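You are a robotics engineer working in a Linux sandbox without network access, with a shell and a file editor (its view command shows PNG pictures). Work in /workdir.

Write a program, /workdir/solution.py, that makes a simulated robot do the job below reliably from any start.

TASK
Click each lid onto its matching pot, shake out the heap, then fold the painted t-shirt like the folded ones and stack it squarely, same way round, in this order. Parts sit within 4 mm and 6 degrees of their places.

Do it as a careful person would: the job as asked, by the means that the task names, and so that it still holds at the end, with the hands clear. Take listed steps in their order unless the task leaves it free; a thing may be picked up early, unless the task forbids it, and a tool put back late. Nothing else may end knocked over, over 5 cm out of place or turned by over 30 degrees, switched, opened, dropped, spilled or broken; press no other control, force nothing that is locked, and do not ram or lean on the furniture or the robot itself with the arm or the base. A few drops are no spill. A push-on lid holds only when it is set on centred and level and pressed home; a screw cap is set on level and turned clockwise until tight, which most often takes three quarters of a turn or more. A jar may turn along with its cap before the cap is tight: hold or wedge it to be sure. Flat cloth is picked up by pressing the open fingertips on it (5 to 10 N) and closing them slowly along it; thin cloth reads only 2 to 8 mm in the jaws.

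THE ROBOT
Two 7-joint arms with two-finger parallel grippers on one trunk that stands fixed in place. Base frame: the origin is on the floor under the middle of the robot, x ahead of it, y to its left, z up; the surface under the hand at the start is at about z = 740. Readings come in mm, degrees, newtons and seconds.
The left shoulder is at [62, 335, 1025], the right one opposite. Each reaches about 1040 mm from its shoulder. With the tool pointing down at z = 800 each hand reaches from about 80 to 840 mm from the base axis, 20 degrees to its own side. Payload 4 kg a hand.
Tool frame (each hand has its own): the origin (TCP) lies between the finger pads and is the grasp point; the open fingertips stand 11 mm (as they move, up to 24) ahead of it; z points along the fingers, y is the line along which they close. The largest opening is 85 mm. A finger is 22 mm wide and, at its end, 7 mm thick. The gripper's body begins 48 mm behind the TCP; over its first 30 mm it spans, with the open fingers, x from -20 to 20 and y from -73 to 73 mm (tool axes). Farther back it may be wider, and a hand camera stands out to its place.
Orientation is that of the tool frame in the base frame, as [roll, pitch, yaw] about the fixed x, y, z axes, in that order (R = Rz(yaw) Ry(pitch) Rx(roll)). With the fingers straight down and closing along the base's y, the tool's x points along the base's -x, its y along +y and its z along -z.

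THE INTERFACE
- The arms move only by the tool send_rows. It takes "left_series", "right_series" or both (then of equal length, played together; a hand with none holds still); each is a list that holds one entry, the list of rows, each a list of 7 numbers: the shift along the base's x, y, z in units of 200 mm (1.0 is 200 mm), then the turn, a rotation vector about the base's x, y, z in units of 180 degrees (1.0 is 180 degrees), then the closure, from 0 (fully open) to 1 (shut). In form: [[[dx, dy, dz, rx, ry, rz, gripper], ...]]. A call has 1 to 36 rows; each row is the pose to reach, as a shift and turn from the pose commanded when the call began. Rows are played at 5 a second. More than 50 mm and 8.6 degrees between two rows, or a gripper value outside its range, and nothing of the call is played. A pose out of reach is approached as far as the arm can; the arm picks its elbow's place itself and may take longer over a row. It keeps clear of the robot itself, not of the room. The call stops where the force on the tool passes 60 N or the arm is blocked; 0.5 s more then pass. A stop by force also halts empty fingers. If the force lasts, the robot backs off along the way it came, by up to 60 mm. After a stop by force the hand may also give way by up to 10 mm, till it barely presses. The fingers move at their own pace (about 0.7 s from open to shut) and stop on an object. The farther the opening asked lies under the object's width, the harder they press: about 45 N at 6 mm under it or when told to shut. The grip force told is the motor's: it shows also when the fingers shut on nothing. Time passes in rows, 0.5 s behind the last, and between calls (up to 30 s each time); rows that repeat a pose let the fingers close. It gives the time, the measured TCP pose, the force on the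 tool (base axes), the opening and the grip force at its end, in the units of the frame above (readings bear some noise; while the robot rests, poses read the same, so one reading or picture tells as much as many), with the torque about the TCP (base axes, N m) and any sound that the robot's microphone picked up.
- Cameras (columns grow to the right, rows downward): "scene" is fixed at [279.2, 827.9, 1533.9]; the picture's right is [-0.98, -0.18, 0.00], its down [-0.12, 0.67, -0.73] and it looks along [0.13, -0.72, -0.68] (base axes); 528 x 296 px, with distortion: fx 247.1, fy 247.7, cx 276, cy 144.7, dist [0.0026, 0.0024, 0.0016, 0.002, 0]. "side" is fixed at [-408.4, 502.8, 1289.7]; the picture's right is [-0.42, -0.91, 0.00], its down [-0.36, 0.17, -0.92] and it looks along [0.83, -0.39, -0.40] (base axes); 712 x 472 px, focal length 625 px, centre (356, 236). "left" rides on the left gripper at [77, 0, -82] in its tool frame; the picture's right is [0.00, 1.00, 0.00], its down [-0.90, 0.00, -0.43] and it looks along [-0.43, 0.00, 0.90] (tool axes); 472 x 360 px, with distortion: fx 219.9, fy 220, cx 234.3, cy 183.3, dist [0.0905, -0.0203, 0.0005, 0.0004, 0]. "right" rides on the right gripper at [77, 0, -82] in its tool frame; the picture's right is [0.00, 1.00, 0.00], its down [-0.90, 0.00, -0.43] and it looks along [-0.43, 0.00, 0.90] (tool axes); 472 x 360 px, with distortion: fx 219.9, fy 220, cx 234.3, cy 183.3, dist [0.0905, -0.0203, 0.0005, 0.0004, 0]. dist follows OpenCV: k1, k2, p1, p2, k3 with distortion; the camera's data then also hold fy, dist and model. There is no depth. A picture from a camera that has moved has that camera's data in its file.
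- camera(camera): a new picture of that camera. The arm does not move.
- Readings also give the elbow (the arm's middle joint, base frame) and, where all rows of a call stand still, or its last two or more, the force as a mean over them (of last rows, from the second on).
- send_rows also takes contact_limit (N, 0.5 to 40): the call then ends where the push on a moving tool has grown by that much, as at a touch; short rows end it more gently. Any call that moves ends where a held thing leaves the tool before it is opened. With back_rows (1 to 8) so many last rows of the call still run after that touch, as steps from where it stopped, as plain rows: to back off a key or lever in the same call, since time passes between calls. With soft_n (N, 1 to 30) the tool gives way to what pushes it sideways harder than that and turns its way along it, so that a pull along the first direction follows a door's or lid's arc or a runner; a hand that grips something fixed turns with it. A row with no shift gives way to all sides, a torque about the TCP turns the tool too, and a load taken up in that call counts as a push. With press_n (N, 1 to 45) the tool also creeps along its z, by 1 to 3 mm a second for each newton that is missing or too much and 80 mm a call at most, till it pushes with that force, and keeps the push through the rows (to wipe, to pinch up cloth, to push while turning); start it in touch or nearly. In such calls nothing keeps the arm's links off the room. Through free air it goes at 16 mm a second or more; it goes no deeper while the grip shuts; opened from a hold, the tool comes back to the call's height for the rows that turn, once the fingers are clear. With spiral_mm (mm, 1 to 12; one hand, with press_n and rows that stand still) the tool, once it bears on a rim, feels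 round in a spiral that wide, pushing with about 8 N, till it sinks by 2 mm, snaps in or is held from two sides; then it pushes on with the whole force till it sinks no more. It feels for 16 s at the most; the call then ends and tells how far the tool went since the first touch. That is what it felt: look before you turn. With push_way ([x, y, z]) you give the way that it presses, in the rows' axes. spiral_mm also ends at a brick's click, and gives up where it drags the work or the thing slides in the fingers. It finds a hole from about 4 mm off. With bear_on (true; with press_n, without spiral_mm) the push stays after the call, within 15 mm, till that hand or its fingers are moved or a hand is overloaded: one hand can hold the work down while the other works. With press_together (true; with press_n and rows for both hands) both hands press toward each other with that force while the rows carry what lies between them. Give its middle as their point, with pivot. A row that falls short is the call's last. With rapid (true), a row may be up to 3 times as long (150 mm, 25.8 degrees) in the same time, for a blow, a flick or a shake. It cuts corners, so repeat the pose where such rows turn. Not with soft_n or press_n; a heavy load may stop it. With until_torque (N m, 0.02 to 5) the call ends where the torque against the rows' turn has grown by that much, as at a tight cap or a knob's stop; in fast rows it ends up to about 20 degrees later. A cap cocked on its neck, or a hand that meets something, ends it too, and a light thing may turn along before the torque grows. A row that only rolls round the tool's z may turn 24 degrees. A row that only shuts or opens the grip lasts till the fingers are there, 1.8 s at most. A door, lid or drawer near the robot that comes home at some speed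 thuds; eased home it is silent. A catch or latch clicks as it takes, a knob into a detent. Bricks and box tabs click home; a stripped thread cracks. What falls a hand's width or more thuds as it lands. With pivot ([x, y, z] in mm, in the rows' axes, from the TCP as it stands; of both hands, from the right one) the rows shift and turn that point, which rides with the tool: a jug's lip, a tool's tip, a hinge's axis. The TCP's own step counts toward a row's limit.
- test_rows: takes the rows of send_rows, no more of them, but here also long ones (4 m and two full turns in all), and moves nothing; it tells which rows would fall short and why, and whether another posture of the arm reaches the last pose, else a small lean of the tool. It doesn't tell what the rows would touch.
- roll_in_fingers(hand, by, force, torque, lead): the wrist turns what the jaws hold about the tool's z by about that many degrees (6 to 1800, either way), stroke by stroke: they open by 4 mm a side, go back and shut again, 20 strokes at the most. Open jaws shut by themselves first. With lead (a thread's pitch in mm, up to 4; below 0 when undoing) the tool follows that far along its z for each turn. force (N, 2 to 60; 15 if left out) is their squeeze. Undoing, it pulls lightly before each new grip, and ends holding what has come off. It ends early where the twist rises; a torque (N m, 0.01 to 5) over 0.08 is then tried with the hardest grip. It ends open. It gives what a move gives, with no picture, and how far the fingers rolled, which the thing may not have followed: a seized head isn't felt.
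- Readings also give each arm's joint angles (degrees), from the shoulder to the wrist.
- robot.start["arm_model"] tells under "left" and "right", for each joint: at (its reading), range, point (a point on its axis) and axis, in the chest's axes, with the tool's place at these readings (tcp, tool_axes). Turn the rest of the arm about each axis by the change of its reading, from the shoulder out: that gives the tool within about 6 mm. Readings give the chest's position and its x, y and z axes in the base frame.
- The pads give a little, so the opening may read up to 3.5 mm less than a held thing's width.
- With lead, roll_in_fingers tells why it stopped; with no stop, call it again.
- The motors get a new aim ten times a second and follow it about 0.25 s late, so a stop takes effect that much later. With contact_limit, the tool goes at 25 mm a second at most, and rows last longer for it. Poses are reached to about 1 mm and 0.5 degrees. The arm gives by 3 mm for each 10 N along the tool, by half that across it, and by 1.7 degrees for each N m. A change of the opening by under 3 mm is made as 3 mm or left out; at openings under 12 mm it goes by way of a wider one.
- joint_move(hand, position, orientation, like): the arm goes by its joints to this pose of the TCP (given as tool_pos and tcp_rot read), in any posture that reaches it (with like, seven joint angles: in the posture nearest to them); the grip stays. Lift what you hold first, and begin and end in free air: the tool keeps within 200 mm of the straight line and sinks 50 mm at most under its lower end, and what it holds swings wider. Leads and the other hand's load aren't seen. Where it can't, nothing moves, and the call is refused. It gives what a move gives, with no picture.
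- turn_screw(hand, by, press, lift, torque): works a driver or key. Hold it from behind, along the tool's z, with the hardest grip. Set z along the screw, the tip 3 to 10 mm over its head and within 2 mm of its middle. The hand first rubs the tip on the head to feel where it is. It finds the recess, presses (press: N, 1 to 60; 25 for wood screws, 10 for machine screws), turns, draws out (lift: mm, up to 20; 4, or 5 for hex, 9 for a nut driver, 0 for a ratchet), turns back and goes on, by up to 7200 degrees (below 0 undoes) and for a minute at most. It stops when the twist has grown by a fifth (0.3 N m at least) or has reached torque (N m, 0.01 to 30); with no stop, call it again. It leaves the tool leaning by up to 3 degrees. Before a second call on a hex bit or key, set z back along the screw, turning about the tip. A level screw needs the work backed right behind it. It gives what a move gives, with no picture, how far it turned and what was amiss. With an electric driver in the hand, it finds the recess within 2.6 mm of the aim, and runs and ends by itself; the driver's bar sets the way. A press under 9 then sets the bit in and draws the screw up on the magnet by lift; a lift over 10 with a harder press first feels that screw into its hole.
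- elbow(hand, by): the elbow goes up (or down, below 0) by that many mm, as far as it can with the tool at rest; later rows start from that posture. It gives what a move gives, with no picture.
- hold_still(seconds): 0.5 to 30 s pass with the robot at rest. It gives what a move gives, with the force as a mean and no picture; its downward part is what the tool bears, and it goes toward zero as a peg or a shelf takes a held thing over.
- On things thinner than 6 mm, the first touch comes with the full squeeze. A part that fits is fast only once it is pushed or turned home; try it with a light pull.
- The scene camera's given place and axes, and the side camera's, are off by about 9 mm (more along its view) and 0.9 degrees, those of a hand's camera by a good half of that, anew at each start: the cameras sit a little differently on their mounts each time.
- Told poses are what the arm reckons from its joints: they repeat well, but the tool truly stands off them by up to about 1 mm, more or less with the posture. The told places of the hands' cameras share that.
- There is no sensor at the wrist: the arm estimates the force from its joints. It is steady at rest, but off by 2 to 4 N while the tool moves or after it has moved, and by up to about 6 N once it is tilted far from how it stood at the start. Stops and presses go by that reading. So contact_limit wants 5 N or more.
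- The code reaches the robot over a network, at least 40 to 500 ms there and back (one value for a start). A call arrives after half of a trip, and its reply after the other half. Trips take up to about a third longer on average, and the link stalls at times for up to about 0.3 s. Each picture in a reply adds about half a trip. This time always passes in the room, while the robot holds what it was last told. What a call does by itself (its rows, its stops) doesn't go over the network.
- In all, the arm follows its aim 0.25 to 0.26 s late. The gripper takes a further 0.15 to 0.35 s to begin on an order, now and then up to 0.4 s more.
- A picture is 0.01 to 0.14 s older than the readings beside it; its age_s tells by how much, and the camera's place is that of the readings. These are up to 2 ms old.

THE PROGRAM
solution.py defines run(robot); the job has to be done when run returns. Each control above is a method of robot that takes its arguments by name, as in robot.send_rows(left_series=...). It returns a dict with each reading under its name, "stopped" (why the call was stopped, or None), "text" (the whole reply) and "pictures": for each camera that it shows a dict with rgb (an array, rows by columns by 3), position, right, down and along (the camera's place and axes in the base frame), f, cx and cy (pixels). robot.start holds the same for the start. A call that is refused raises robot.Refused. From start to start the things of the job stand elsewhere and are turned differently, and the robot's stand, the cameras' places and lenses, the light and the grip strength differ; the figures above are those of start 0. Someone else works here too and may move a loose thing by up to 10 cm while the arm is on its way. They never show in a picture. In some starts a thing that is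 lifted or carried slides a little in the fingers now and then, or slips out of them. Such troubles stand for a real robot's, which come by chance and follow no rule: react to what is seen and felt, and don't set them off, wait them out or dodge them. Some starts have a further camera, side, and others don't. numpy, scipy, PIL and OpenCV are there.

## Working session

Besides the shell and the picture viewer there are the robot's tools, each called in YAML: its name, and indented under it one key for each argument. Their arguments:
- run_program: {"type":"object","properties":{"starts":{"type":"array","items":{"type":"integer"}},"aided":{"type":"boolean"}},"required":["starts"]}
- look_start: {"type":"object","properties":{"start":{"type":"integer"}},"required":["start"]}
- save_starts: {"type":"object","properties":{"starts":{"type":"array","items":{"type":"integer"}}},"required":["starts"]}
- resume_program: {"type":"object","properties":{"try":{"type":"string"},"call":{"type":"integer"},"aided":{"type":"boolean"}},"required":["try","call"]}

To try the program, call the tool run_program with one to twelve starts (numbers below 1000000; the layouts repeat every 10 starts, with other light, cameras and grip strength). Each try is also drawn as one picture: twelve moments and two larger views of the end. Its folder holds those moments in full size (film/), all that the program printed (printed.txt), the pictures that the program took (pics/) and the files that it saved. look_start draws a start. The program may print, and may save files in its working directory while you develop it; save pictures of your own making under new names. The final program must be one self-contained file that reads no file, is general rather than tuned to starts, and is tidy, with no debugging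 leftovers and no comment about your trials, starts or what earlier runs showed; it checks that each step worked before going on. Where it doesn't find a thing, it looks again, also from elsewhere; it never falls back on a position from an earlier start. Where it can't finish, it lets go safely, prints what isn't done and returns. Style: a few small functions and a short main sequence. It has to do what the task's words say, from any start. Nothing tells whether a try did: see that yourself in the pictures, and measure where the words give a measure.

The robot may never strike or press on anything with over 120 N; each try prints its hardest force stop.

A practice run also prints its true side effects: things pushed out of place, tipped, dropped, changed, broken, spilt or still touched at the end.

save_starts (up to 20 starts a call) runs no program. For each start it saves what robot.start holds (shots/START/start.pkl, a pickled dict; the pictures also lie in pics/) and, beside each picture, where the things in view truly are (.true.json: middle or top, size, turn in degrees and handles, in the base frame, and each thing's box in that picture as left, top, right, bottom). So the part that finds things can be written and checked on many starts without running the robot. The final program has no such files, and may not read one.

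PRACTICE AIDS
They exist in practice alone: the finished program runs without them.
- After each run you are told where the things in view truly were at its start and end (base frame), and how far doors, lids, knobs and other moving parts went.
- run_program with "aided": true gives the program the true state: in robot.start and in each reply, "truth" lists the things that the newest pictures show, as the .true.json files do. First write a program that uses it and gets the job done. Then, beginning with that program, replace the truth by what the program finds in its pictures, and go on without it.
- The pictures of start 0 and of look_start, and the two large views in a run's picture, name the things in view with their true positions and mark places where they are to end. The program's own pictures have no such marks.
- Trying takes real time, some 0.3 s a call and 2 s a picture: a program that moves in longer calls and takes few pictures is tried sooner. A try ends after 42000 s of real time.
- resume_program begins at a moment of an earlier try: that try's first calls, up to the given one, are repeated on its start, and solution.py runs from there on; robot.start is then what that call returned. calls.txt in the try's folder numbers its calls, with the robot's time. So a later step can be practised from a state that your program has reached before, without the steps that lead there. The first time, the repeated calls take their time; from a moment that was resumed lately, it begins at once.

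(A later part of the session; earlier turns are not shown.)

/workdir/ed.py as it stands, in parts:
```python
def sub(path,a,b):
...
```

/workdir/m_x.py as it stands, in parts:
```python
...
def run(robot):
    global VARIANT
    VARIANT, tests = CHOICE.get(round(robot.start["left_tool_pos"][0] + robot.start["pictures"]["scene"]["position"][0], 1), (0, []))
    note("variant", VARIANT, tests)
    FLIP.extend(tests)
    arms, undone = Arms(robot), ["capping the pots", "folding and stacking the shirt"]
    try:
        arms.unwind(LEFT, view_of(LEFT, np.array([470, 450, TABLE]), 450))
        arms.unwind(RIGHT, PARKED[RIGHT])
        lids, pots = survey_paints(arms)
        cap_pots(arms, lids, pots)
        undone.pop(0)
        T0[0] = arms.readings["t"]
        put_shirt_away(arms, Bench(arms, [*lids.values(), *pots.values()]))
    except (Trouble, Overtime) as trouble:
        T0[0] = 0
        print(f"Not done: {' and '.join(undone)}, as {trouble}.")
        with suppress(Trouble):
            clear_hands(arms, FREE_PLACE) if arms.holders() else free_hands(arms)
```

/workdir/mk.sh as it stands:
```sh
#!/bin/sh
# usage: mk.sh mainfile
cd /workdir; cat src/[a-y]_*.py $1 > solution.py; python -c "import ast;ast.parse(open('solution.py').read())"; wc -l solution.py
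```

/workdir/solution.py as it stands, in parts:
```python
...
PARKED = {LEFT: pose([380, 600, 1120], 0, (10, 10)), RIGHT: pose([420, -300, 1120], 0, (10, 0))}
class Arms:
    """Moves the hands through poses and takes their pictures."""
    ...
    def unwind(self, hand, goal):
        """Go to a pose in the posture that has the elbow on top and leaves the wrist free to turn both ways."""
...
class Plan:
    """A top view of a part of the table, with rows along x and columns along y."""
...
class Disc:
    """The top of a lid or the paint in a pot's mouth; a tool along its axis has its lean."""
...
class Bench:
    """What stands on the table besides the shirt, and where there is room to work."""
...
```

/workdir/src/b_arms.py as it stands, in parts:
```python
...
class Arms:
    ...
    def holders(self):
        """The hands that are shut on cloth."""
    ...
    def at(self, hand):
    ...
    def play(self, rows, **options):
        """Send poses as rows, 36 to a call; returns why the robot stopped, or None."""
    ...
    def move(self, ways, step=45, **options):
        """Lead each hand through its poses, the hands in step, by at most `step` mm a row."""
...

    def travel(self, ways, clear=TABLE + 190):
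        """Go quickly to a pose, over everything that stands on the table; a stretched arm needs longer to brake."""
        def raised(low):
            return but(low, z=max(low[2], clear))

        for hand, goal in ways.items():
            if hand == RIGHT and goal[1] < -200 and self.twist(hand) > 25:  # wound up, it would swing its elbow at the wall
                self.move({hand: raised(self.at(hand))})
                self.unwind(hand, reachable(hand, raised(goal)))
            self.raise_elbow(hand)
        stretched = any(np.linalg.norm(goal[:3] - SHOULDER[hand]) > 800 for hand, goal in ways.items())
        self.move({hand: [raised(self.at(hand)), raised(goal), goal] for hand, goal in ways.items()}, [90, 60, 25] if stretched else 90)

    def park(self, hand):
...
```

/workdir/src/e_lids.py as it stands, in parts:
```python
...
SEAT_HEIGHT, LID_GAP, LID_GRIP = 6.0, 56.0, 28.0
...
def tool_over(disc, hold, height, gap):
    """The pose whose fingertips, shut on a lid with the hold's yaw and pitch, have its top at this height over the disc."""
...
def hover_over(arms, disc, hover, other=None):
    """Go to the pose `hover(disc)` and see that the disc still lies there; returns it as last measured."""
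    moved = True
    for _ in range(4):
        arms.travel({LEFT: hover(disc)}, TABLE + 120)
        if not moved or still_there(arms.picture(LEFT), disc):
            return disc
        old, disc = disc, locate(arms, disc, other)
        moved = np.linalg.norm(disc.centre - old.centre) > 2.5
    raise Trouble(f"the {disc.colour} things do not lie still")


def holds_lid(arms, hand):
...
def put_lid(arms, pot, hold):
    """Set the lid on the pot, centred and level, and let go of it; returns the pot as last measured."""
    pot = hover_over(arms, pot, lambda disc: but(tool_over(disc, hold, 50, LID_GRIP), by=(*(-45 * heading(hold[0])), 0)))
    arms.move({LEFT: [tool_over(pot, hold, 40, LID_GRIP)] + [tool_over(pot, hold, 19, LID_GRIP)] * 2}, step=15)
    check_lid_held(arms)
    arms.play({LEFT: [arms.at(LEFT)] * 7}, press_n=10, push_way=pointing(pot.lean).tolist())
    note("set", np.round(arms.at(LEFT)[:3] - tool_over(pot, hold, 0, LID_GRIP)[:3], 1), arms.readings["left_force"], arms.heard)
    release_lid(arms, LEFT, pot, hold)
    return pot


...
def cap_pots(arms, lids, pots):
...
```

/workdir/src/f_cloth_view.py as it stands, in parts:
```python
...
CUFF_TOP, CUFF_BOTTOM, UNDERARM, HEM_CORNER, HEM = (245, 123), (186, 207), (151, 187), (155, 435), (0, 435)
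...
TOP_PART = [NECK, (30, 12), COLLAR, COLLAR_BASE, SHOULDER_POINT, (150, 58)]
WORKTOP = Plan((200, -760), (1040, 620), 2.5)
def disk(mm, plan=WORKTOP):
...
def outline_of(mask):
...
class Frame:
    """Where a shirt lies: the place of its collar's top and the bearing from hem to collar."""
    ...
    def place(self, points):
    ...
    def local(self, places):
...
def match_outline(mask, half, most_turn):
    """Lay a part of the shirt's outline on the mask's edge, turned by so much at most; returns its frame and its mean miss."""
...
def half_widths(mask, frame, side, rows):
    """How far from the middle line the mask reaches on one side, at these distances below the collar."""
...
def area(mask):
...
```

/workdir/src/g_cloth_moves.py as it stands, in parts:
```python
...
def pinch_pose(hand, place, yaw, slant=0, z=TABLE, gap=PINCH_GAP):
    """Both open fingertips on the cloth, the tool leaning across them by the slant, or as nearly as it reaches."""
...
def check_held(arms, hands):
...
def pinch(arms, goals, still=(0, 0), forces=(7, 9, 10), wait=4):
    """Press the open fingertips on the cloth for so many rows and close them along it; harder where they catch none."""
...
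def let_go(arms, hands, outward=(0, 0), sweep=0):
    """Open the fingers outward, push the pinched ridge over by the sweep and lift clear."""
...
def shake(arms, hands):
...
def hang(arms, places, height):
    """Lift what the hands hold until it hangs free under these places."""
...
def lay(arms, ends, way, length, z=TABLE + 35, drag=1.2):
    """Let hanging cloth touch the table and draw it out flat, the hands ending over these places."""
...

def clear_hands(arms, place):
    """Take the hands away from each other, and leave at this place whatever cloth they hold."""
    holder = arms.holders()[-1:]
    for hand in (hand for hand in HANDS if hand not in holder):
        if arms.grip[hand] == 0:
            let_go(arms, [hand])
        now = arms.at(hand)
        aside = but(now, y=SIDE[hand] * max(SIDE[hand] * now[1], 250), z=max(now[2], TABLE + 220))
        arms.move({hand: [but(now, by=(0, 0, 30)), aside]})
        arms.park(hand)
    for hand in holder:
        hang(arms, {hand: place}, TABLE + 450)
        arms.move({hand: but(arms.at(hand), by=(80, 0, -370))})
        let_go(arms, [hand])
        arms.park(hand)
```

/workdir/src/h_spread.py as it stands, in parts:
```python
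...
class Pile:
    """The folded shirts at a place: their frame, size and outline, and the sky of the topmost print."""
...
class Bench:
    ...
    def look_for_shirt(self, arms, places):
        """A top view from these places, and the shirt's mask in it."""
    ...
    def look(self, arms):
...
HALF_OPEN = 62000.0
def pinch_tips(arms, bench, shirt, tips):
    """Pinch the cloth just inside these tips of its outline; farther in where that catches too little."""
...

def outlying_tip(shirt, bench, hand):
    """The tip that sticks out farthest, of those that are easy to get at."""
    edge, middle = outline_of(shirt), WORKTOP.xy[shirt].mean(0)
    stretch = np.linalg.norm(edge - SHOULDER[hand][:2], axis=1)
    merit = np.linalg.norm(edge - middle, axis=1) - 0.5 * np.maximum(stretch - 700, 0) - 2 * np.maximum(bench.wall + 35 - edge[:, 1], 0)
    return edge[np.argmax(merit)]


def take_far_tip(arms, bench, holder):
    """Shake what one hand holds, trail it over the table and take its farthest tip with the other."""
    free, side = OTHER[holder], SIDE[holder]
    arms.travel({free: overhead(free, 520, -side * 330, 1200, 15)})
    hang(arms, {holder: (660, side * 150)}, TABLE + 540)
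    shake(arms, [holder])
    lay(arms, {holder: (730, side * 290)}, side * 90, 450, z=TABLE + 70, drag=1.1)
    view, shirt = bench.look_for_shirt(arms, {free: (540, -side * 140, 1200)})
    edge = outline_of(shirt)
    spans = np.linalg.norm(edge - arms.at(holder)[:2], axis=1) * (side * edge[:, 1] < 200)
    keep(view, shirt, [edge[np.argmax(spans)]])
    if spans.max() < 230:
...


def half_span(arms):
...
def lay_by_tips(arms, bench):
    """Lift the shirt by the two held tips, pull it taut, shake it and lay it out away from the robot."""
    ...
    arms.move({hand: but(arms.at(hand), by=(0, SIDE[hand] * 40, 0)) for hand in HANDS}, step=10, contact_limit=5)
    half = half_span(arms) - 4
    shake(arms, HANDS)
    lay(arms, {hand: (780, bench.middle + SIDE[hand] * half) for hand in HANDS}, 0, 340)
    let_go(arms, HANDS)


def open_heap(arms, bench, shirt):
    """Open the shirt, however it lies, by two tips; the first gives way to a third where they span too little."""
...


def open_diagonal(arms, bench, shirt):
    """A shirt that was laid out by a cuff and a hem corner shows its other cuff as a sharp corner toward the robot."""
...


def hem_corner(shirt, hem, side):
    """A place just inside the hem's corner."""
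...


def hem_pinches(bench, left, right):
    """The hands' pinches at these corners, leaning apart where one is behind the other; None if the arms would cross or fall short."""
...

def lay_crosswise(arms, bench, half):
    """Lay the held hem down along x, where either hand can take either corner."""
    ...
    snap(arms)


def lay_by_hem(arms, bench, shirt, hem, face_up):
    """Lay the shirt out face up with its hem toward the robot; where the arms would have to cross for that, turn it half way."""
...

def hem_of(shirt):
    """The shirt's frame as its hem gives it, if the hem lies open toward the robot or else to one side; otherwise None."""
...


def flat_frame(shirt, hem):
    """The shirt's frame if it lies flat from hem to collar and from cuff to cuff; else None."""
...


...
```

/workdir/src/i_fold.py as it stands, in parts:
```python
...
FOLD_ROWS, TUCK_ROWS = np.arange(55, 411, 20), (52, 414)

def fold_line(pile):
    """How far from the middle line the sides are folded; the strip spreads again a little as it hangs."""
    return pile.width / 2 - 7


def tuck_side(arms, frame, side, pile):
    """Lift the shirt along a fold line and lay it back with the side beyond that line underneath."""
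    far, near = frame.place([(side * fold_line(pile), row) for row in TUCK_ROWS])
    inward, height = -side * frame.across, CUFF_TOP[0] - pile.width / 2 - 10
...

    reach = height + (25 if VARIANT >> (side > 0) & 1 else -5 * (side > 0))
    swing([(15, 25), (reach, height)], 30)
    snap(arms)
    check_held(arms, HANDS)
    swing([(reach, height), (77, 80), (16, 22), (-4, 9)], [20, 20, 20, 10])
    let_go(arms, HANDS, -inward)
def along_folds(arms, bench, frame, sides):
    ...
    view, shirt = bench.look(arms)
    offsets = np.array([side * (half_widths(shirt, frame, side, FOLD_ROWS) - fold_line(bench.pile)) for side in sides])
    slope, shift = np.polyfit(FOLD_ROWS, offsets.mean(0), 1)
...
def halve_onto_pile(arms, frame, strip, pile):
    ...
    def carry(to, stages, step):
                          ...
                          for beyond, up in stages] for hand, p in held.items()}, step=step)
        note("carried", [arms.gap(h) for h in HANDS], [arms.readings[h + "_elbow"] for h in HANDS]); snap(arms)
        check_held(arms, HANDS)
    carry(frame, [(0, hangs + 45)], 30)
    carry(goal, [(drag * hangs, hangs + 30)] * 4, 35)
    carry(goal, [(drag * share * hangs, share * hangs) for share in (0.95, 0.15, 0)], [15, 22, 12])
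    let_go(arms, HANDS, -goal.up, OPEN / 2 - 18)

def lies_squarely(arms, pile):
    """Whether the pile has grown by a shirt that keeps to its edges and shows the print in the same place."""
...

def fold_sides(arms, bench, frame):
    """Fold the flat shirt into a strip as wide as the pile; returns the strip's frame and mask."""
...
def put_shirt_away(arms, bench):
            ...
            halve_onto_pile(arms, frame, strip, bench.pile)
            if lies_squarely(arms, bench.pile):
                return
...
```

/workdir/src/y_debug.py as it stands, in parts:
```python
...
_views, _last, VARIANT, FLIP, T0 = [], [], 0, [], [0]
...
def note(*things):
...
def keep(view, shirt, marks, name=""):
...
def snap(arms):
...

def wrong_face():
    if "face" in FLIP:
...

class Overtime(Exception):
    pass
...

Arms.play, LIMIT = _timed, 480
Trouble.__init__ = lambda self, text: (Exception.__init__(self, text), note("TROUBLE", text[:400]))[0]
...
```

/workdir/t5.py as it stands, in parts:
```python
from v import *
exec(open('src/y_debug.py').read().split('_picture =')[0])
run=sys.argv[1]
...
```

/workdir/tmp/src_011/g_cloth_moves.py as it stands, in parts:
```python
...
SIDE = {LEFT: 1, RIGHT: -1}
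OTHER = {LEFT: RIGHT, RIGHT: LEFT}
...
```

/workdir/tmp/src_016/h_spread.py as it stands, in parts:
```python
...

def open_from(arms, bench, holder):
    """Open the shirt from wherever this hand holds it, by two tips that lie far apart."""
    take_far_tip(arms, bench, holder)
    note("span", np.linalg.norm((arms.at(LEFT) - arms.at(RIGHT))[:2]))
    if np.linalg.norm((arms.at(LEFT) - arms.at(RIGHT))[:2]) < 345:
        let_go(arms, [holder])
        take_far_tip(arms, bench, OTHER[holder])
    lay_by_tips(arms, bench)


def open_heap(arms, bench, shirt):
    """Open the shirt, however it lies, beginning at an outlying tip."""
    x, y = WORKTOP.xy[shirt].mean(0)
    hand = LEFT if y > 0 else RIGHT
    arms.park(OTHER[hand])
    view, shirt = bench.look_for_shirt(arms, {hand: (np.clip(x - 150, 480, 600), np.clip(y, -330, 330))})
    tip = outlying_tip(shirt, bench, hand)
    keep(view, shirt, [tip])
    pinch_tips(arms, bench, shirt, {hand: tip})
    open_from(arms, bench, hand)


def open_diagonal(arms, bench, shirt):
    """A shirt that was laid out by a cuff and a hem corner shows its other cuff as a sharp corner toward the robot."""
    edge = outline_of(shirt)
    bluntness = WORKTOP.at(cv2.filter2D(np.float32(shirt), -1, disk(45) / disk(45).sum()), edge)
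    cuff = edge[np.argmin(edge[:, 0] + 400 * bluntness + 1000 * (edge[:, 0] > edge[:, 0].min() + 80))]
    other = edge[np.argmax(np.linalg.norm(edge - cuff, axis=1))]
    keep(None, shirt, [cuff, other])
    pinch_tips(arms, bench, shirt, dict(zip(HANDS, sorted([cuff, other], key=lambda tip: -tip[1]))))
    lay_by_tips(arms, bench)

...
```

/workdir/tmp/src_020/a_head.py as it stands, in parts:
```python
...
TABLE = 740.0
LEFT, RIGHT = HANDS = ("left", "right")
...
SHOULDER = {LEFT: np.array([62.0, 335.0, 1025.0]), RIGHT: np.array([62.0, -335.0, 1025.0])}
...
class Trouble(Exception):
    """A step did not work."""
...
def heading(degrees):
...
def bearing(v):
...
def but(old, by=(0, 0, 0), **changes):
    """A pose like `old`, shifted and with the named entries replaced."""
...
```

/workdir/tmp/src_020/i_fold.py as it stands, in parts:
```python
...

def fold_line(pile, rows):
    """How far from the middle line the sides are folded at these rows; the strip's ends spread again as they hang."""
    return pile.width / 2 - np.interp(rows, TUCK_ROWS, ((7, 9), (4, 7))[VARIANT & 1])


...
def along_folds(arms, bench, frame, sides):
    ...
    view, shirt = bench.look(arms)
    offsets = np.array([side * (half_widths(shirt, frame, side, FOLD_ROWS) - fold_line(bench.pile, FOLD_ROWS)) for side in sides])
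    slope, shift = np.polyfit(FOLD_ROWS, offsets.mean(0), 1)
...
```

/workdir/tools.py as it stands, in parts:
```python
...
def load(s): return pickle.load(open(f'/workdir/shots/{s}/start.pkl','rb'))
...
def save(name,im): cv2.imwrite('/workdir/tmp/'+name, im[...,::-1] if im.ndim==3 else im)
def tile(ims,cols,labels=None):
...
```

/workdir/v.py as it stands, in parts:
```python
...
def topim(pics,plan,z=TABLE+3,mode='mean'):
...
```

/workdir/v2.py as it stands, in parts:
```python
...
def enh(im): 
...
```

```bash
cd /workdir && cp -r src tmp/src_024 && cat ed.py && grep -h "packet pile" runs/02[04]*/log.txt | awk '{print $(NF-3),$(NF-2),$(NF-1),$NF}' | head -40 | tr '\n' ';' && cat > e1.py <<'EOF'
from ed import sub
import re
# lids
sub('b','''    def travel(self, ways, clear=TABLE + 190):''','''    def travel(self, ways, clear=TABLE + 190, step=90):''')
sub('b','''for hand, goal in ways.items()}, [90, 60, 25] if stretched else 90)''','''for hand, goal in ways.items()},
                  np.minimum(step, [90, 60, 25]) if stretched else step)''')
sub('e','''        arms.travel({LEFT: hover(disc)}, TABLE + 120)
        if not moved''','''        arms.travel({LEFT: hover(disc)}, *((TABLE + 92, 25) if holds_lid(arms, LEFT) else (TABLE + 120, 90)))
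        if not moved''')
sub('e','''tool_over(disc, hold, 50, LID_GRIP), by=(*(-45 * heading(hold[0])), 0)))
    arms.move({LEFT: [tool_over(pot, hold, 40, LID_GRIP)]''','''tool_over(disc, hold, 36, LID_GRIP), by=(*(-42 * heading(hold[0])), 0)))
    arms.move({LEFT: [tool_over(pot, hold, 36, LID_GRIP)]''')
# cloth moves
s=open('src/g_cloth_moves.py').read()
s=s[:s.index('def clear_hands')]+'''def withdraw(arms, hand):
    """Let go of any cloth, and take the hand away from the other one."""
    if arms.grip[hand] == 0:
        let_go(arms, [hand])
    now = arms.at(hand)
    aside = but(now, y=SIDE[hand] * max(SIDE[hand] * now[1], 250), z=max(now[2], TABLE + 220))
    arms.move({hand: [but(now, by=(0, 0, 30)), aside]})
    arms.park(hand)


def clear_hands(arms, place):
    """Withdraw both hands, leaving at this place whatever cloth they hold."""
    first, last = sorted(HANDS, key=arms.holders().count)
    withdraw(arms, first)
    if arms.holders():
        hang(arms, {last: place}, TABLE + 450)
        arms.move({last: but(arms.at(last), by=(80, 0, -370))})
    withdraw(arms, last)


'''
open('src/g_cloth_moves.py','w').write(s)
s=open('src/h_spread.py').read()
a=s.index('def outlying_tip'); b=s.index('def take_far_tip')
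s=s[:a]+'''def outlying_tip(shirt, bench, hand):
    """The tip that sticks out farthest, of those on the hand's own side that are easy to get at."""
    edge = outline_of(shirt)
    offsets, stretch = edge - WORKTOP.xy[shirt].mean(0), np.linalg.norm(edge - SHOULDER[hand][:2], axis=1)
    awkward = 0.5 * np.maximum(stretch - 700, 0) + 2 * np.maximum(bench.wall + 35 - edge[:, 1], 0)
    return edge[np.argmax(np.linalg.norm(offsets, axis=1) + 0.3 * offsets @ heading(SIDE[hand] * 120) - awkward)]


'''+s[b:]
a=s.index('def open_heap'); b=s.index('def open_diagonal')
s=s[:a]+'''def open_from(arms, bench, holder):
    """Lay the shirt out by the held tip and the farthest from it; the first gives way to a third where they span too little."""
    take_far_tip(arms, bench, holder)
    note("span", 2 * half_span(arms))
    if half_span(arms) < 170:
        let_go(arms, [holder])
        take_far_tip(arms, bench, OTHER[holder])
        note("span", 2 * half_span(arms))
    lay_by_tips(arms, bench)


def open_by(arms, bench, shirt, tips):
    """Open the shirt by a tip for each hand, or by one tip to begin with."""
    keep(None, shirt, [*tips.values()])
    hand = next(iter(tips))
    if len(tips) == 1:
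        arms.park(OTHER[hand])
    pinch_tips(arms, bench, shirt, tips)
    open_from(arms, bench, hand) if len(tips) == 1 else lay_by_tips(arms, bench)


def heap_tip(arms, bench, shirt):
    """The nearer hand, and the tip that it finds from close by."""
    x, y = WORKTOP.xy[shirt].mean(0)
    hand = LEFT if y > 0 else RIGHT
    arms.park(OTHER[hand])
    _, shirt = bench.look_for_shirt(arms, {hand: (np.clip(x - 150, 480, 600), np.clip(y, -330, 330))})
    return shirt, {hand: outlying_tip(shirt, bench, hand)}


'''+s[b:]
a=s.index('def open_diagonal'); b=s.index('def hem_corner')
s=s[:a]+'''def diagonal_tips(shirt):
    """A shirt that was laid out by a cuff and a hem corner shows its other cuff as a sharp corner toward the robot."""
    edge = outline_of(shirt)
    bluntness = WORKTOP.at(cv2.filter2D(np.float32(shirt), -1, disk(45) / disk(45).sum()), edge)
    cuff = edge[np.argmin(edge[:, 0] + 400 * bluntness + 1000 * (edge[:, 0] > edge[:, 0].min() + 80))]
    other = edge[np.argmax(np.linalg.norm(edge - cuff, axis=1))]
    return dict(zip(HANDS, sorted([cuff, other], key=lambda tip: -tip[1])))


def sleeve_tips(shirt, hem, face, both):
    """The sleeve for each hand that brings the face up; only the better one if the other is hidden or the arms would cross."""
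    edge = outline_of(shirt)
    outward = {hand: hem.local(edge) @ [face * SIDE[hand], -0.3] for hand in HANDS}
    worse, better = sorted(HANDS, key=lambda hand: outward[hand].max())
    hands = HANDS if both and face > 0 and outward[worse].max() > 80 else [better]
    return {hand: edge[np.argmax(outward[hand])] for hand in hands}


'''+s[b:]
a=s.index('def lay_crosswise'); b=s.index('def hem_of')
s=s[:a]+'''def lay_by_hem(arms, bench, shirt, hem, face):
    """Lay the shirt out with its hem toward the robot, and face up unless the arms would have to cross for that."""
    left, right = (hem_corner(shirt, hem, face * SIDE[hand]) for hand in HANDS)
    half = np.linalg.norm(left - right) / 2
    keep(None, shirt, [left, right])
    pinch(arms, hem_pinches(bench, left, right) or hem_pinches(bench, right, left))
    hang(arms, {hand: (620, bench.middle + SIDE[hand] * (half - 5)) for hand in HANDS}, TABLE + 530)
    slip_once(arms, "hem")
    shake(arms, HANDS)
    lay(arms, {hand: (365, bench.middle + SIDE[hand] * half) for hand in HANDS}, 180, 440)
    let_go(arms, HANDS)


'''+s[b:]
a=s.index('def flat_frame')
s=s[:a]+'''def print_middle(view, shirt, frame):
    return np.percentile(frame.local(WORKTOP.xy[view.printed & shirt]), [2, 98], axis=0).mean(0)


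def flat_frame(view, shirt, hem):
    """The shirt's frame if it lies flat from hem to collar and from side to side; else None."""
    top, miss = match_outline(shirt, TOP_PART, 90)
    spine = top.origin - hem.place(HEM)
    frame = Frame(top.origin, bearing(spine))
    waist = min(half_widths(shirt, frame, side, [125, 240, 290, 340, 390]).min() for side in (-1, 1))
    note("flat?", round(miss, 1), top.origin.round(), round(top.bearing), np.linalg.norm(spine).round(), round(bearing(spine)), round(waist), print_middle(view, shirt, frame).round())
    straight = abs(frame.bearing) < 12 and abs(top.bearing - frame.bearing) < 10 and abs(print_middle(view, shirt, frame)[0]) < 13
    if miss < 5 and straight and -5 < np.linalg.norm(spine) - HEM[1] < 28 and waist > 139:
        return frame


def recover(arms, bench):
    """After a mishap, open the shirt anew if it has slipped from just one of two hands; otherwise lay it down."""
    if len(holders := arms.holders()) == 1 and not any(arms.grip.values()):
        with suppress(Trouble):
            note("act", "KEEP")
            withdraw(arms, OTHER[holders[0]])
            return open_from(arms, bench, holders[0])
    clear_hands(arms, (600, bench.middle))


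def spread_shirt(arms, bench):
    """Shake the shirt out, by its hem and by its sleeves in turn, till it lies flat and face up; returns its frame."""
    by_hem, lays = False, 0
    for _ in range(20):
        view, shirt = bench.look(arms)
        hem, face = hem_of(shirt), 1 if area(view.printed & shirt) > 400 else -1
        note("view", arms.readings["t"], area(view.printed & shirt), area(shirt))
        if hem and face > 0 and (frame := flat_frame(view, shirt, hem)) and not once("unflat"):
            keep(view, shirt, [frame.origin], "flat")
            return frame
        by_hem = bool(hem) and not by_hem
        try:
            if by_hem:
                note("act", "hem")
                lay_by_hem(arms, bench, shirt, hem, face)
                continue
            if hem:
                tips = sleeve_tips(shirt, hem, face, lays < 2)
                note("act", f"sleeve{len(tips)}")
            elif lays < 2 and area(shirt) > HALF_OPEN and np.ptp(outline_of(shirt)[:, 1]) > 380:
                note("act", "diag")
                tips = diagonal_tips(shirt)
            else:
                shirt, tips = heap_tip(arms, bench, shirt)
            lays = lays + 1 if len(tips) == 2 else 0
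            open_by(arms, bench, shirt, tips)
        except Trouble:
            by_hem, lays = False, 0
            recover(arms, bench)
    raise Trouble("the shirt does not come to lie flat")


'''
open('src/h_spread.py','w').write(s)
sub('h','''    shake(arms, [holder])
''','''    slip_once(arms, "one")
    shake(arms, [holder])
''')
sub('h','''    half = half_span(arms) - 4
''','''    half = half_span(arms) - 4
    slip_once(arms, "tips")
''')
sub('h','0.3 * offsets @ heading(SIDE[hand] * 120)','(-0.3 if once("left tip") else 0.3) * offsets @ heading(SIDE[hand] * 120)')
EOF
python e1.py
```

```text
def sub(path,a,b):
    path=path if '.' in path else [p for p in __import__('glob').glob(f'src/{path}_*.py')][0]
    s=open(path).read(); assert s.count(a)==1,(path,a,s.count(a)); open(path,'w').write(s.replace(a,b))
216 774.7 [-3. 77.];213 777.2 [-1. 76.];216 775.3 [-1. 77.];212 784.0 [-1. 76.];211 787.0 [-2. 76.];212 775.8 [-5. 78.];214 778.7 [-0. 77.];778.6 [ 0. 76.];214 777.3 [-3. 78.];214 777.6 [-2. 78.];213 777.2 [-3. 78.];777.6 [ 0. 79.];213 778.9 [-1. 79.];212 777.1 [-2. 76.];212 778.4 [-2. 76.];214 777.8 [-1. 76.];214 778.4 [-2. 78.];212 780.0 [-2. 79.];212 780.1 [-3. 79.];213 777.1 [-2. 77.];213 777.9 [-2. 77.];213 779.1 [-2. 76.];213 776.7 [-3. 77.];213 780.8 [-1. 77.];215 779.1 [-2. 78.];780.0 [ 0. 77.];213 779.6 [-1. 77.];214 779.7 [-0. 76.];215 780.2 [-0. 76.];214 778.4 [-1. 77.];213 782.4 [-1. 77.];210 780.1 [-4. 77.];211 779.8 [-6. 77.];779.0 [ 0. 76.];213 781.4 [-1. 78.];213 779.4 [-3. 78.];777.8 [ 1. 77.];212 779.7 [-1. 77.];212 779.7 [-0. 77.];212 779.3 [-1. 77.];
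```

```bash
cd /workdir && cat > e2.py <<'EOF'
from ed import sub
sub('g','''    """Let go of any cloth, and take the hand away from the other one."""
    if arms.grip[hand] == 0:
        let_go(arms, [hand])
    now = arms.at(hand)
    aside = but(now, y=SIDE[hand] * max(SIDE[hand] * now[1], 250), z=max(now[2], TABLE + 220))
    arms.move({hand: [but(now, by=(0, 0, 30)), aside]})
    arms.park(hand)
''','''    """Let go of any cloth, take the hands away from each other and park this one."""
    def aside(which, least):
        now = arms.at(which)
        return [but(now, by=(0, 0, 30)), but(now, y=SIDE[which] * max(SIDE[which] * now[1], least), z=max(now[2], TABLE + 220))]

    if arms.grip[hand] == 0:
        let_go(arms, [hand])
    arms.move({hand: aside(hand, 250), OTHER[hand]: aside(OTHER[hand], 100)})
    arms.park(hand)
''')
sub('i','''def fold_line(pile):
    """How far from the middle line the sides are folded; the strip spreads again a little as it hangs."""
    return pile.width / 2 - 7
''','''def fold_line(pile, rows):
    """How far from the middle line the sides are folded; the shoulders spread again a little as they hang."""
    return pile.width / 2 - np.interp(rows, TUCK_ROWS, (6, 0) if VARIANT & 1 else (7, 5))
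''')
sub('i','side * fold_line(pile), row','side * fold_line(pile, row), row')
sub('i','fold_line(bench.pile))','fold_line(bench.pile, FOLD_ROWS))')
sub('i','''    reach = height + (25 if VARIANT >> (side > 0) & 1 else -5 * (side > 0))
''','''    reach = height - 5 * (side > 0)
''')
sub('i','''    snap(arms)
    check_held(arms, HANDS)
    swing''','''    slip_once(arms, f"tuck{side}")
    check_held(arms, HANDS)
    swing''')
sub('i','np.percentile(frame.local(WORKTOP.xy[view.printed & shirt]), [2, 98], axis=0).mean(0)','print_middle(view, shirt, frame)')
sub('i','''for h in HANDS]); snap(arms)''','''for h in HANDS])''')
sub('i','''] * 4, 35)
''','''] * 5, 35)
    slip_once(arms, "halve")
''')
s=open('src/i_fold.py').read()
a=s.index('def lies_squarely'); b=s.index('def fold_sides')
s=s[:a]+'''def push_in(arms, pile, side, edge):
    """With two fingertips, push the part of this outline that overhangs one side of the pile back to its edge."""
    outward = side * edge[:, 0]
    row = edge[outward > outward.max() - 6, 1].mean()
    z, stop = (pile.top + 6, 11) if VARIANT & 2 else (pile.top - 6, 17)
    start, end = (pinch_pose(RIGHT, pile.frame.place((side * across, row)), pile.frame.bearing + 90, z=z)
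                  for across in (outward.max() + 30, pile.width / 2 + stop))
    arms.travel({RIGHT: but(start, y=-150, z=TABLE + 250)})  # turning the hand swings the elbow: do it away from the wall
    arms.travel({RIGHT: but(start, by=(0, 0, 70))}, TABLE + 150)
    arms.move({RIGHT: [start, end, end]}, step=[20, 6, 6])
    note("pushed", side, round(row), outward.max().round(), arms.readings["right_force"], arms.readings["right_elbow"], arms.at(RIGHT).round())
    arms.move({RIGHT: [start, but(start, by=(0, 0, 70))]}, step=[15, 35])
    arms.travel({RIGHT: but(start, y=-150, z=TABLE + 250, yaw=0)})


def square_up(arms, pile):
    """Even out the sides; returns whether the pile has grown by a shirt that keeps to its edges and has its print in the same place."""
    arms.park(LEFT)
    half = np.array([pile.width, pile.length]) / 2
    for allowed in (4, 12, np.inf):
        stack = Pile(arms, pile.frame.origin, "final")
        snap(arms)
        edge = pile.frame.local(outline_of(stack.mask))
        off = pile.frame.local(stack.sky) - pile.frame.local(pile.sky)
        note("square?", (np.abs(edge).max(0) - half).round(), off.round(), round(stack.top - pile.top), edge.min(0).round(), edge.max(0).round())
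        sides = [side for side in (-1, 1) if allowed < (side * edge[:, 0]).max() - half[0] < 45]
        if not sides:
            break
        for side in sides:
            push_in(arms, pile, side, edge)
    return (np.abs(edge) - half).max() < 19 and np.abs(off).max() < 20 and 8 < stack.top - pile.top < 45 and not once("redo")


def take_off_pile(arms, bench):
    """Pinch the shirt by its right shoulder where it lies on the pile, and open it again on the table."""
    arms.park(LEFT)
    pinch(arms, {RIGHT: pinch_pose(RIGHT, bench.pile.frame.place((-50, -55)), 0, z=bench.pile.top + 35)}, wait=24)
    open_from(arms, bench, RIGHT)


'''+s[b:]
s=s.replace('if lies_squarely(','if square_up(').replace('''        except Trouble:
            clear_hands(arms, (600, bench.middle))''','''        except Trouble:
            recover(arms, bench)''')
open('src/i_fold.py','w').write(s)
s=open('src/y_debug.py').read()
a=s.index('def wrong_face'); b=s.index('class Overtime')
s=s[:a]+'''def once(tag):
    if tag in FLIP:
        FLIP.remove(tag)
        note("act", "!" + tag.replace(" ", "_"))
        return True
    return False


def slip_once(arms, tag):
    for hand in HANDS:
        if hand in arms.holders() and once(f"{tag} {hand}"):
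            arms.play({hand: [but(arms.at(hand), gap=gap) for gap in (30, 30, 30, 30, 30, 0, 0)]})
            raise Trouble("made to slip")


'''+s[b:]
s=s.replace('_timed, 480','_timed, 720')
open('src/y_debug.py','w').write(s)
sub('m_x.py','''        cap_pots(arms, lids, pots)
''','''        cap_pots(arms, lids, pots) if "lids" in tests else arms.park(LEFT)
''')
sub('m_x.py','''T0[0] = arms.readings["t"]''','''T0[0] = min(arms.readings["t"], 150)''')
EOF
python e2.py && ./mk.sh m_x.py && cat dry_cloth.py | head -120; cat choose.py
```

```text
1492 solution.py
import sys, importlib.util, pickle, numpy as np, cv2, os, time
from fake import Fake
from scipy.spatial.transform import Rotation as Rot
sp=importlib.util.spec_from_file_location('s','solution.py'); m=importlib.util.module_from_spec(sp); sp.loader.exec_module(m)
half=np.array([m.NECK,m.COLLAR,m.COLLAR_BASE,m.SHOULDER_POINT,m.CUFF_TOP,m.CUFF_BOTTOM,m.UNDERARM,m.HEM_CORNER],float); FULL=np.vstack([half,half[::-1]*[-1,1]])
fh=np.array([m.NECK,m.COLLAR,m.COLLAR_BASE,(90,31),(84,435)],float)
PRINT=np.array([[-61,215],[61,215],[61,260],[-61,260]])
class F(Fake):
    def setup(s):
        T=s.start['truth']; s.pile=[t for t in T if t['name']=='folded t-shirt']; TR={0:(467,-260,21),1:(449,-346,18),2:(418,-217,-9),3:(464,-335,-6),4:(421,-374,-10),5:(470,-356,-5),6:(468,-313,-5),7:(382,-369,28),8:(495,-204,6),9:(390,-312,-7)}[s.layout]; s.pile=dict(centre=[*TR[:2],771],yaw=TR[2]-90)
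        t=[t for t in T if t['name']=='painted t-shirt'][0]; c=np.array(t['centre'][:2]); s.state=[(np.array([t['own_corners'][2][:2],c+[-70,90],c+[0,150],c+[120,90],c+[60,-30]]),None)]*2
    def camera(s,camera):
        if camera in('side','scene'): return {}
        p=dict(s.start['pictures'][camera]); R=Rot.from_euler('xyz',s.r[camera+'_tcp_rot'],degrees=True)
        p.update(position=np.array(s.r[camera+'_tool_pos'])+R.apply([77,0,-82]),right=R.apply([0,1,0]),down=R.apply([-.902,0,-.431]),along=R.apply([-.431,0,.902]))
        rays=m.rays_of(p,np.dstack(np.meshgrid(np.arange(472),np.arange(360)))).reshape(360,472,3); e=p['position']
        def hit(z): return np.where(rays[...,2:]<-0.02,e[:2]+rays[...,:2]*(z-e[2])/rays[...,2:],1e5)
        wall=[-582,-630,-585,-630,-630,-630,-632,-680,-520,-682][s.layout]; h=hit(740)
        im=np.zeros((360,472,3),np.uint8)+np.uint8([150,150,145]); im[(h[...,0]>min(305,s.pile['centre'][0]-180))&(h[...,0]<1020)&(h[...,1]>wall)&(h[...,1]<800)]=[190,160,125]
        def poly(P,z,col):
            M=np.zeros((2000,1200),np.uint8); cv2.fillPoly(M,[(P+[0,1000]).astype(np.int32)],1); h=np.float32(hit(z)+[0,1000])
            im[cv2.remap(M,h[...,0],h[...,1],cv2.INTER_NEAREST)>0]=col
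        P,Q=s.state[0]; poly(P,743,(190,185,175))
        if Q is not None: poly(Q,743,(40,120,40))
        Fr=m.Frame(s.pile['centre'][:2],s.pile['yaw']+90)
        for z in (742,755,770,782): poly(Fr.place([[-94,-114],[94,-114],[94,114],[-94,114]]),z,(190,185,175))
        poly(Fr.place(PRINT*[1,.7]+[0,-88]),782,(72,70,80))
        p['rgb']=im; return {'pictures':{camera:p}}
def script(f,mid,kind):
    fl=m.Frame((920,mid),3); N=m.Frame((785,mid),2)
    trail=(np.array([[730,-250],[650,0],[690,150],[800,100],[800,0]]),None); cuffs=fl.place(FULL[[4,5,6,7,8,9,10,11]])
    diag=(np.array([[780,240],[780,-200],[590,-60],[500,120],[600,200]])+[0,mid-20],None)
    one=np.vstack([half,fh[::-1]*[-1,1]]); two=np.vstack([fh,fh[::-1]*[-1,1]])
    pre={0:[trail],1:[trail,diag],2:[trail,(cuffs,None),(trail[0]*[1,-1],None)]}[kind]
    return pre+[(cuffs,fl.place(PRINT)),(N.place(FULL),N.place(PRINT)),(N.place(one),N.place(PRINT)),(N.place(two),N.place(PRINT))]
if __name__=='__main__':
  for n in sys.argv[1:]:
    f=F(int(n)); f.layout=int(n)%10; f.setup(); T={t['name']:t for t in f.start['truth']}
    m.survey_paints=lambda a:({c:m.Disc(c,1,T.get('fabric paint set',dict(centre=[400,340,766]))['centre']) for c in m.PAINTS},{}); m.cap_pots=lambda *a:None
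    def note(*a):
        if a[0]=='bench': f.state=f.state[:1]+script(f,a[1],int(os.environ.get('K',0)))
        if a[0] in('TROUBLE','square?') or a[0] in('bench','view','pinch','packet','fold','flat?','span','unwound') and os.environ.get('V'): print('  ',f.n,str(a).replace('np.float64','')[:200])
    m.note=note; m.LIMIT=1e9
    m.keep=lambda *a: (len(a)<4 or a[3]!='pile') and len(f.state)>1 and f.state.pop(0)
    m.Arms.gap=lambda s,h:max(3,s.grip[h]) if hasattr(s,'mounts') else 85
    t0=time.time(); print('== start',n); m.run(f); print('t',f.r['t'],'cpu',time.time()-t0)
import pickle,sys
C=eval(sys.argv[1]); out={}
for n,v in C.items():
    s=pickle.load(open(f'shots/{n}/start.pkl','rb')); out[round(s["left_tool_pos"][0]+s["pictures"]["scene"]["position"][0],1)]=v
assert len(out)==len(C)
open('src/y_choice.py','w').write('CHOICE = '+repr({float(k):v for k,v in out.items()})+'\n\n\n')
```

```bash
cd /workdir && cat > m_t.py <<'EOF'
def run(robot):
    global VARIANT
    arms = Arms(robot)
    arms.unwind(LEFT, PARKED[LEFT])
    arms.unwind(RIGHT, PARKED[RIGHT])
    bench = Bench(arms, [Disc("red", 1, (400, 340, 766))])
    order = arms.order
    def traced(control, **k):
        order(control, **k); note("  ", control, arms.readings["t"], arms.at(RIGHT).round().tolist(), arms.readings["right_elbow"], arms.readings["right_joint angles"])
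    arms.order = traced
    for VARIANT, side, row in ((0, -1, -80), (0, 1, -80), (2, -1, 60)):
        push_in(arms, bench.pile, side, np.array([[side * 115.0, row]]))
        Pile(arms, bench.pile.frame.origin)
EOF
cat > ot.py <<'EOF'
import sys,re
from v import *
from v2 import enh
import solution as S
S.note=lambda *a:None
class B: pass
ims=[];lab=[]
for d in sorted(glob.glob('runs/016_*')+glob.glob('runs/020_*')+glob.glob('runs/024_*')):
        try: V=pickle.load(open(d+'/views.pkl','rb'))
        except Exception: continue
        v=next((v for v in V if v['name']=='' and len(v['marks'])==1),None)
        if v is None: continue
        sh=np.unpackbits(v['shirt'])[:WORKTOP.xy[...,0].size].reshape(WORKTOP.xy.shape[:2])>0
        B.wall=float(re.search(r'bench \S+ (\S+)',open(d+'/log.txt').read())[1])
        c=WORKTOP.xy[sh].mean(0); P=Plan(c-150,c+150,2)
        im=enh(topim(v['pics'][-1:],P,mode='near'))
        q=((S.outlying_tip(sh,B,'right')-P.low)/P.step).round().astype(int); cv2.circle(im,(int(q[1]),int(q[0])),4,(255,0,0),-1)
        ims.append(im[::-1,::-1]); lab.append(d[-2:])
P=Plan((330,-300),(860,300),4)
for s,idx in ((74,(5,6)),(76,(7,11)),(79,(7,8,12)),(87,(7,8,12,13)),(92,(9,11))):
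    V=pickle.load(open(f'runs/024_start{s}/views.pkl','rb'))
    for i in idx:
        v=V[i]; sh=np.unpackbits(v['shirt'])[:WORKTOP.xy[...,0].size].reshape(WORKTOP.xy.shape[:2])>0
        im=enh(topim(v['pics'],P,mode='near'))
        for t in S.sleeve_tips(sh,S.hem_of(sh),1,True).values():
            q=((t-P.low)/P.step).round().astype(int); cv2.circle(im,(int(q[1]),int(q[0])),3,(255,0,0),-1)
        ims.append(im[::-1,::-1]); lab.append(f'{s}:{i}')
save('a.png',tile(ims,10,lab))
EOF
python ot.py; ./mk.sh m_t.py
```

```text
1484 solution.py
```

View /workdir/tmp/a.png

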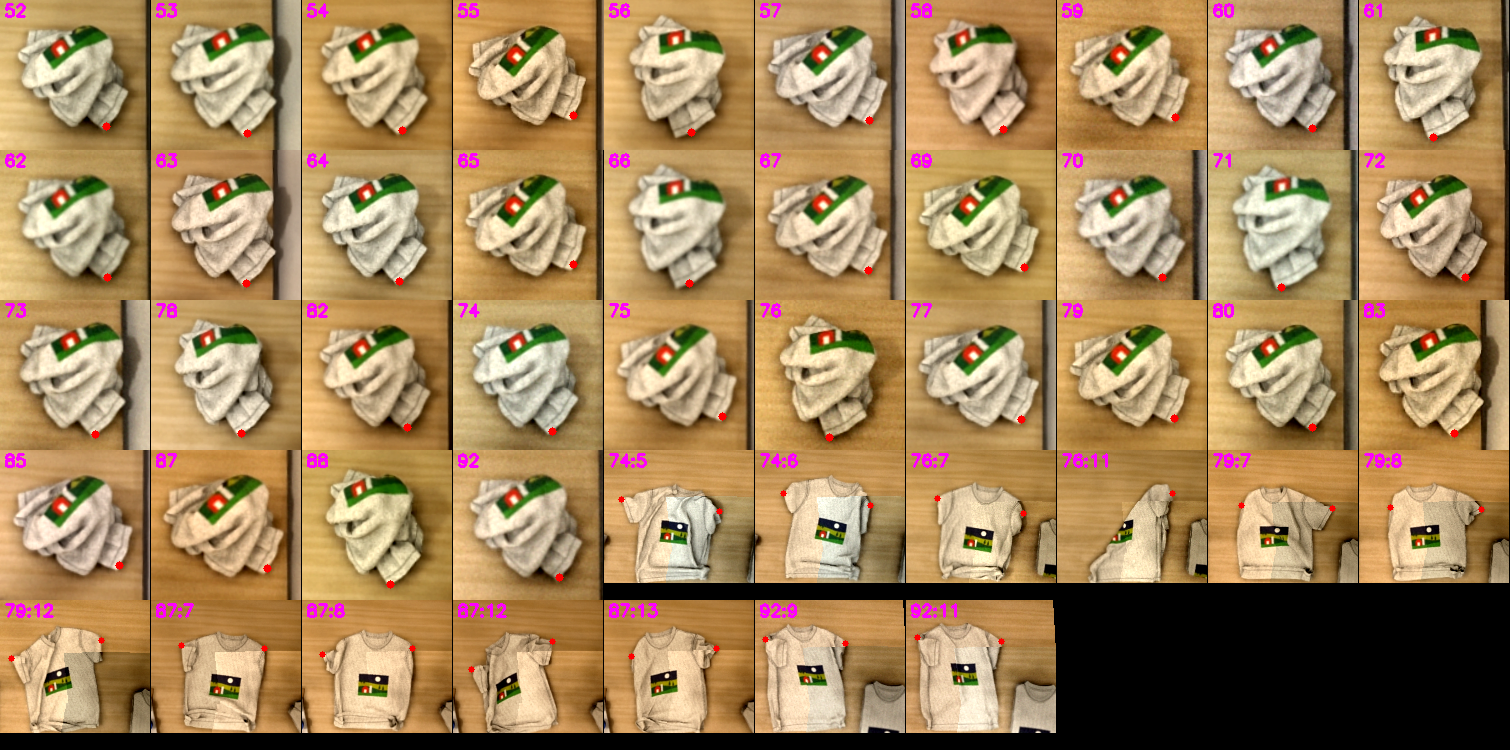

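run_program:
  starts: [8,74,77,80]
  aided: true

```text
start 8: the program crashed; ended at 48 s after 30 calls; force stops 0; side effects: none; picture: runs/025_start8/film.png
truly, at the start (base frame, mm): fabric paint set middle [612.0, 497.0, 766.0], turned -106.0 degrees; red pot lid middle [494.0, 651.0, 752.0], turned 8.0 degrees; blue pot lid middle [421.0, 517.0, 752.0], turned -52.0 degrees; yellow pot lid middle [391.0, 604.0, 751.0], turned 60.0 degrees; painted t-shirt middle [781.0, -290.0, 772.0], its own corners (two of the hem, then the upper outer ends) [[790.0, -211.0, 741.0], [786.0, -284.0, 741.0], [675.0, -322.0, 741.0], [866.0, -250.0, 741.0]], the middle of its top edge [744.0, -369.0, 745.0], 20% lying open; paint set board middle [526.0, 573.0, 743.0], turned -90.0 degrees; folded t-shirt middle [495.0, -204.0, 771.0], turned -84.0 degrees; folded t-shirt middle [504.0, -198.0, 750.0], turned -85.0 degrees
truly, at the end (base frame, mm): fabric paint set middle [612.0, 497.0, 766.0], turned -106.0 degrees; red pot lid middle [494.0, 651.0, 752.0], turned 8.0 degrees; blue pot lid middle [421.0, 517.0, 752.0], turned -52.0 degrees; yellow pot lid middle [391.0, 604.0, 751.0], turned 60.0 degrees; painted t-shirt middle [781.0, -290.0, 772.0], its own corners (two of the hem, then the upper outer ends) [[790.0, -211.0, 741.0], [786.0, -284.0, 741.0], [675.0, -322.0, 741.0], [866.0, -250.0, 741.0]], the middle of its top edge [744.0, -369.0, 745.0], 20% lying open; paint set board middle [526.0, 573.0, 743.0], turned -90.0 degrees; folded t-shirt middle [495.0, -204.0, 771.0], turned -84.0 degrees; folded t-shirt middle [504.0, -198.0, 750.0], turned -85.0 degrees
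Traceback (most recent call last):
  File "solution.py", line 1477, in run
    bench = Bench(arms, [Disc("red", 1, (400, 340, 766))])
  File "solution.py", line 1004, in __init__
    self.wall = WORKTOP.xy[self.find_pile(arms).table][:, 1].min() - 15
                           ~~~~~~~~~~~~~~^^^^^^
  File "solution.py", line 1018, in find_pile
    raise Trouble("the pile is not to be seen")
<run_path>.Trouble: the pile is not to be seen

start 74: the program ran to its end; ended at 113 s after 56 calls; force stops 0; side effects: none; picture: runs/025_start74/film.png
truly, at the start (base frame, mm): fabric paint set middle [431.0, 342.0, 766.0], turned 69.0 degrees; red pot lid middle [414.0, 469.0, 752.0], turned -22.0 degrees; blue pot lid middle [555.0, 448.0, 751.0], turned -12.0 degrees; yellow pot lid middle [310.0, 443.0, 752.0], turned -111.0 degrees; painted t-shirt middle [789.0, -467.0, 772.0], its own corners (two of the hem, then the upper outer ends) [[784.0, -387.0, 741.0], [792.0, -460.0, 741.0], [690.0, -516.0, 741.0], [865.0, -412.0, 741.0]], the middle of its top edge [766.0, -551.0, 745.0], 21% lying open; paint set board middle [420.0, 408.0, 743.0], turned -88.0 degrees; folded t-shirt middle [421.0, -374.0, 771.0], turned -100.0 degrees; folded t-shirt middle [427.0, -380.0, 750.0], turned -102.0 degrees
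truly, at the end (base frame, mm): fabric paint set middle [431.0, 342.0, 766.0], turned 69.0 degrees; red pot lid middle [414.0, 469.0, 752.0], turned -22.0 degrees; blue pot lid middle [555.0, 448.0, 751.0], turned -12.0 degrees; yellow pot lid middle [310.0, 443.0, 752.0], turned -111.0 degrees; painted t-shirt middle [789.0, -467.0, 772.0], its own corners (two of the hem, then the upper outer ends) [[784.0, -387.0, 741.0], [792.0, -460.0, 741.0], [690.0, -516.0, 741.0], [865.0, -412.0, 741.0]], the middle of its top edge [766.0, -551.0, 745.0], 21% lying open; folded t-shirt middle [420.0, -376.0, 771.0], turned -101.0 degrees; paint set board middle [420.0, 408.0, 743.0], turned -88.0 degrees; folded t-shirt middle [427.0, -380.0, 750.0], turned -102.0 degrees

start 77: the program ran to its end; ended at 138 s after 59 calls; force stops 0; side effects: none; picture: runs/025_start77/film.png
truly, at the start (base frame, mm): fabric paint set middle [370.0, 303.0, 767.0], turned -80.0 degrees; red pot lid middle [394.0, 451.0, 752.0], turned -75.0 degrees; blue pot lid middle [486.0, 403.0, 752.0], turned 7.0 degrees; yellow pot lid middle [325.0, 451.0, 752.0], turned 46.0 degrees; painted t-shirt middle [704.0, -542.0, 772.0], its own corners (two of the hem, then the upper outer ends) [[674.0, -468.0, 741.0], [705.0, -534.0, 741.0], [627.0, -621.0, 741.0], [759.0, -465.0, 741.0]], the middle of its top edge [710.0, -628.0, 745.0], 20% lying open; paint set board middle [385.0, 374.0, 743.0], turned -95.0 degrees; folded t-shirt middle [382.0, -369.0, 771.0], turned -62.0 degrees
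truly, at the end (base frame, mm): fabric paint set middle [370.0, 303.0, 767.0], turned -80.0 degrees; red pot lid middle [394.0, 451.0, 752.0], turned -75.0 degrees; blue pot lid middle [486.0, 403.0, 752.0], turned 7.0 degrees; yellow pot lid middle [325.0, 451.0, 752.0], turned 46.0 degrees; painted t-shirt middle [704.0, -542.0, 772.0], its own corners (two of the hem, then the upper outer ends) [[674.0, -468.0, 741.0], [705.0, -534.0, 741.0], [627.0, -621.0, 741.0], [759.0, -465.0, 741.0]], the middle of its top edge [710.0, -628.0, 745.0], 20% lying open; folded t-shirt middle [381.0, -368.0, 771.0], turned -62.0 degrees; folded t-shirt middle [387.0, -370.0, 750.0], turned -63.0 degrees; paint set board middle [385.0, 374.0, 743.0], turned -95.0 degrees

start 80: the program ran to its end; ended at 110 s after 58 calls; force stops 0; side effects: none; picture: runs/025_start80/film.png
truly, at the start (base frame, mm): fabric paint set middle [512.0, 387.0, 765.0], turned 33.0 degrees; red pot lid middle [371.0, 515.0, 752.0], turned -156.0 degrees; blue pot lid middle [571.0, 530.0, 751.0], turned 100.0 degrees; yellow pot lid middle [307.0, 474.0, 750.0], turned 94.0 degrees; painted t-shirt middle [763.0, -448.0, 772.0], its own corners (two of the hem, then the upper outer ends) [[749.0, -370.0, 741.0], [765.0, -441.0, 741.0], [670.0, -508.0, 741.0], [833.0, -385.0, 741.0]], the middle of its top edge [750.0, -534.0, 745.0], 21% lying open; paint set board middle [447.0, 464.0, 743.0], turned -90.0 degrees; folded t-shirt middle [467.0, -260.0, 771.0], turned -69.0 degrees; folded t-shirt middle [473.0, -258.0, 750.0], turned -70.0 degrees
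truly, at the end (base frame, mm): fabric paint set middle [512.0, 387.0, 765.0], turned 33.0 degrees; red pot lid middle [371.0, 515.0, 752.0], turned -156.0 degrees; blue pot lid middle [571.0, 530.0, 751.0], turned 100.0 degrees; yellow pot lid middle [307.0, 474.0, 750.0], turned 94.0 degrees; painted t-shirt middle [763.0, -448.0, 772.0], its own corners (two of the hem, then the upper outer ends) [[749.0, -370.0, 741.0], [765.0, -441.0, 741.0], [670.0, -508.0, 741.0], [833.0, -385.0, 741.0]], the middle of its top edge [750.0, -534.0, 745.0], 21% lying open; paint set board middle [447.0, 464.0, 743.0], turned -90.0 degrees; folded t-shirt middle [465.0, -257.0, 771.0], turned -69.0 degrees; folded t-shirt middle [473.0, -257.0, 750.0], turned -70.0 degrees
```

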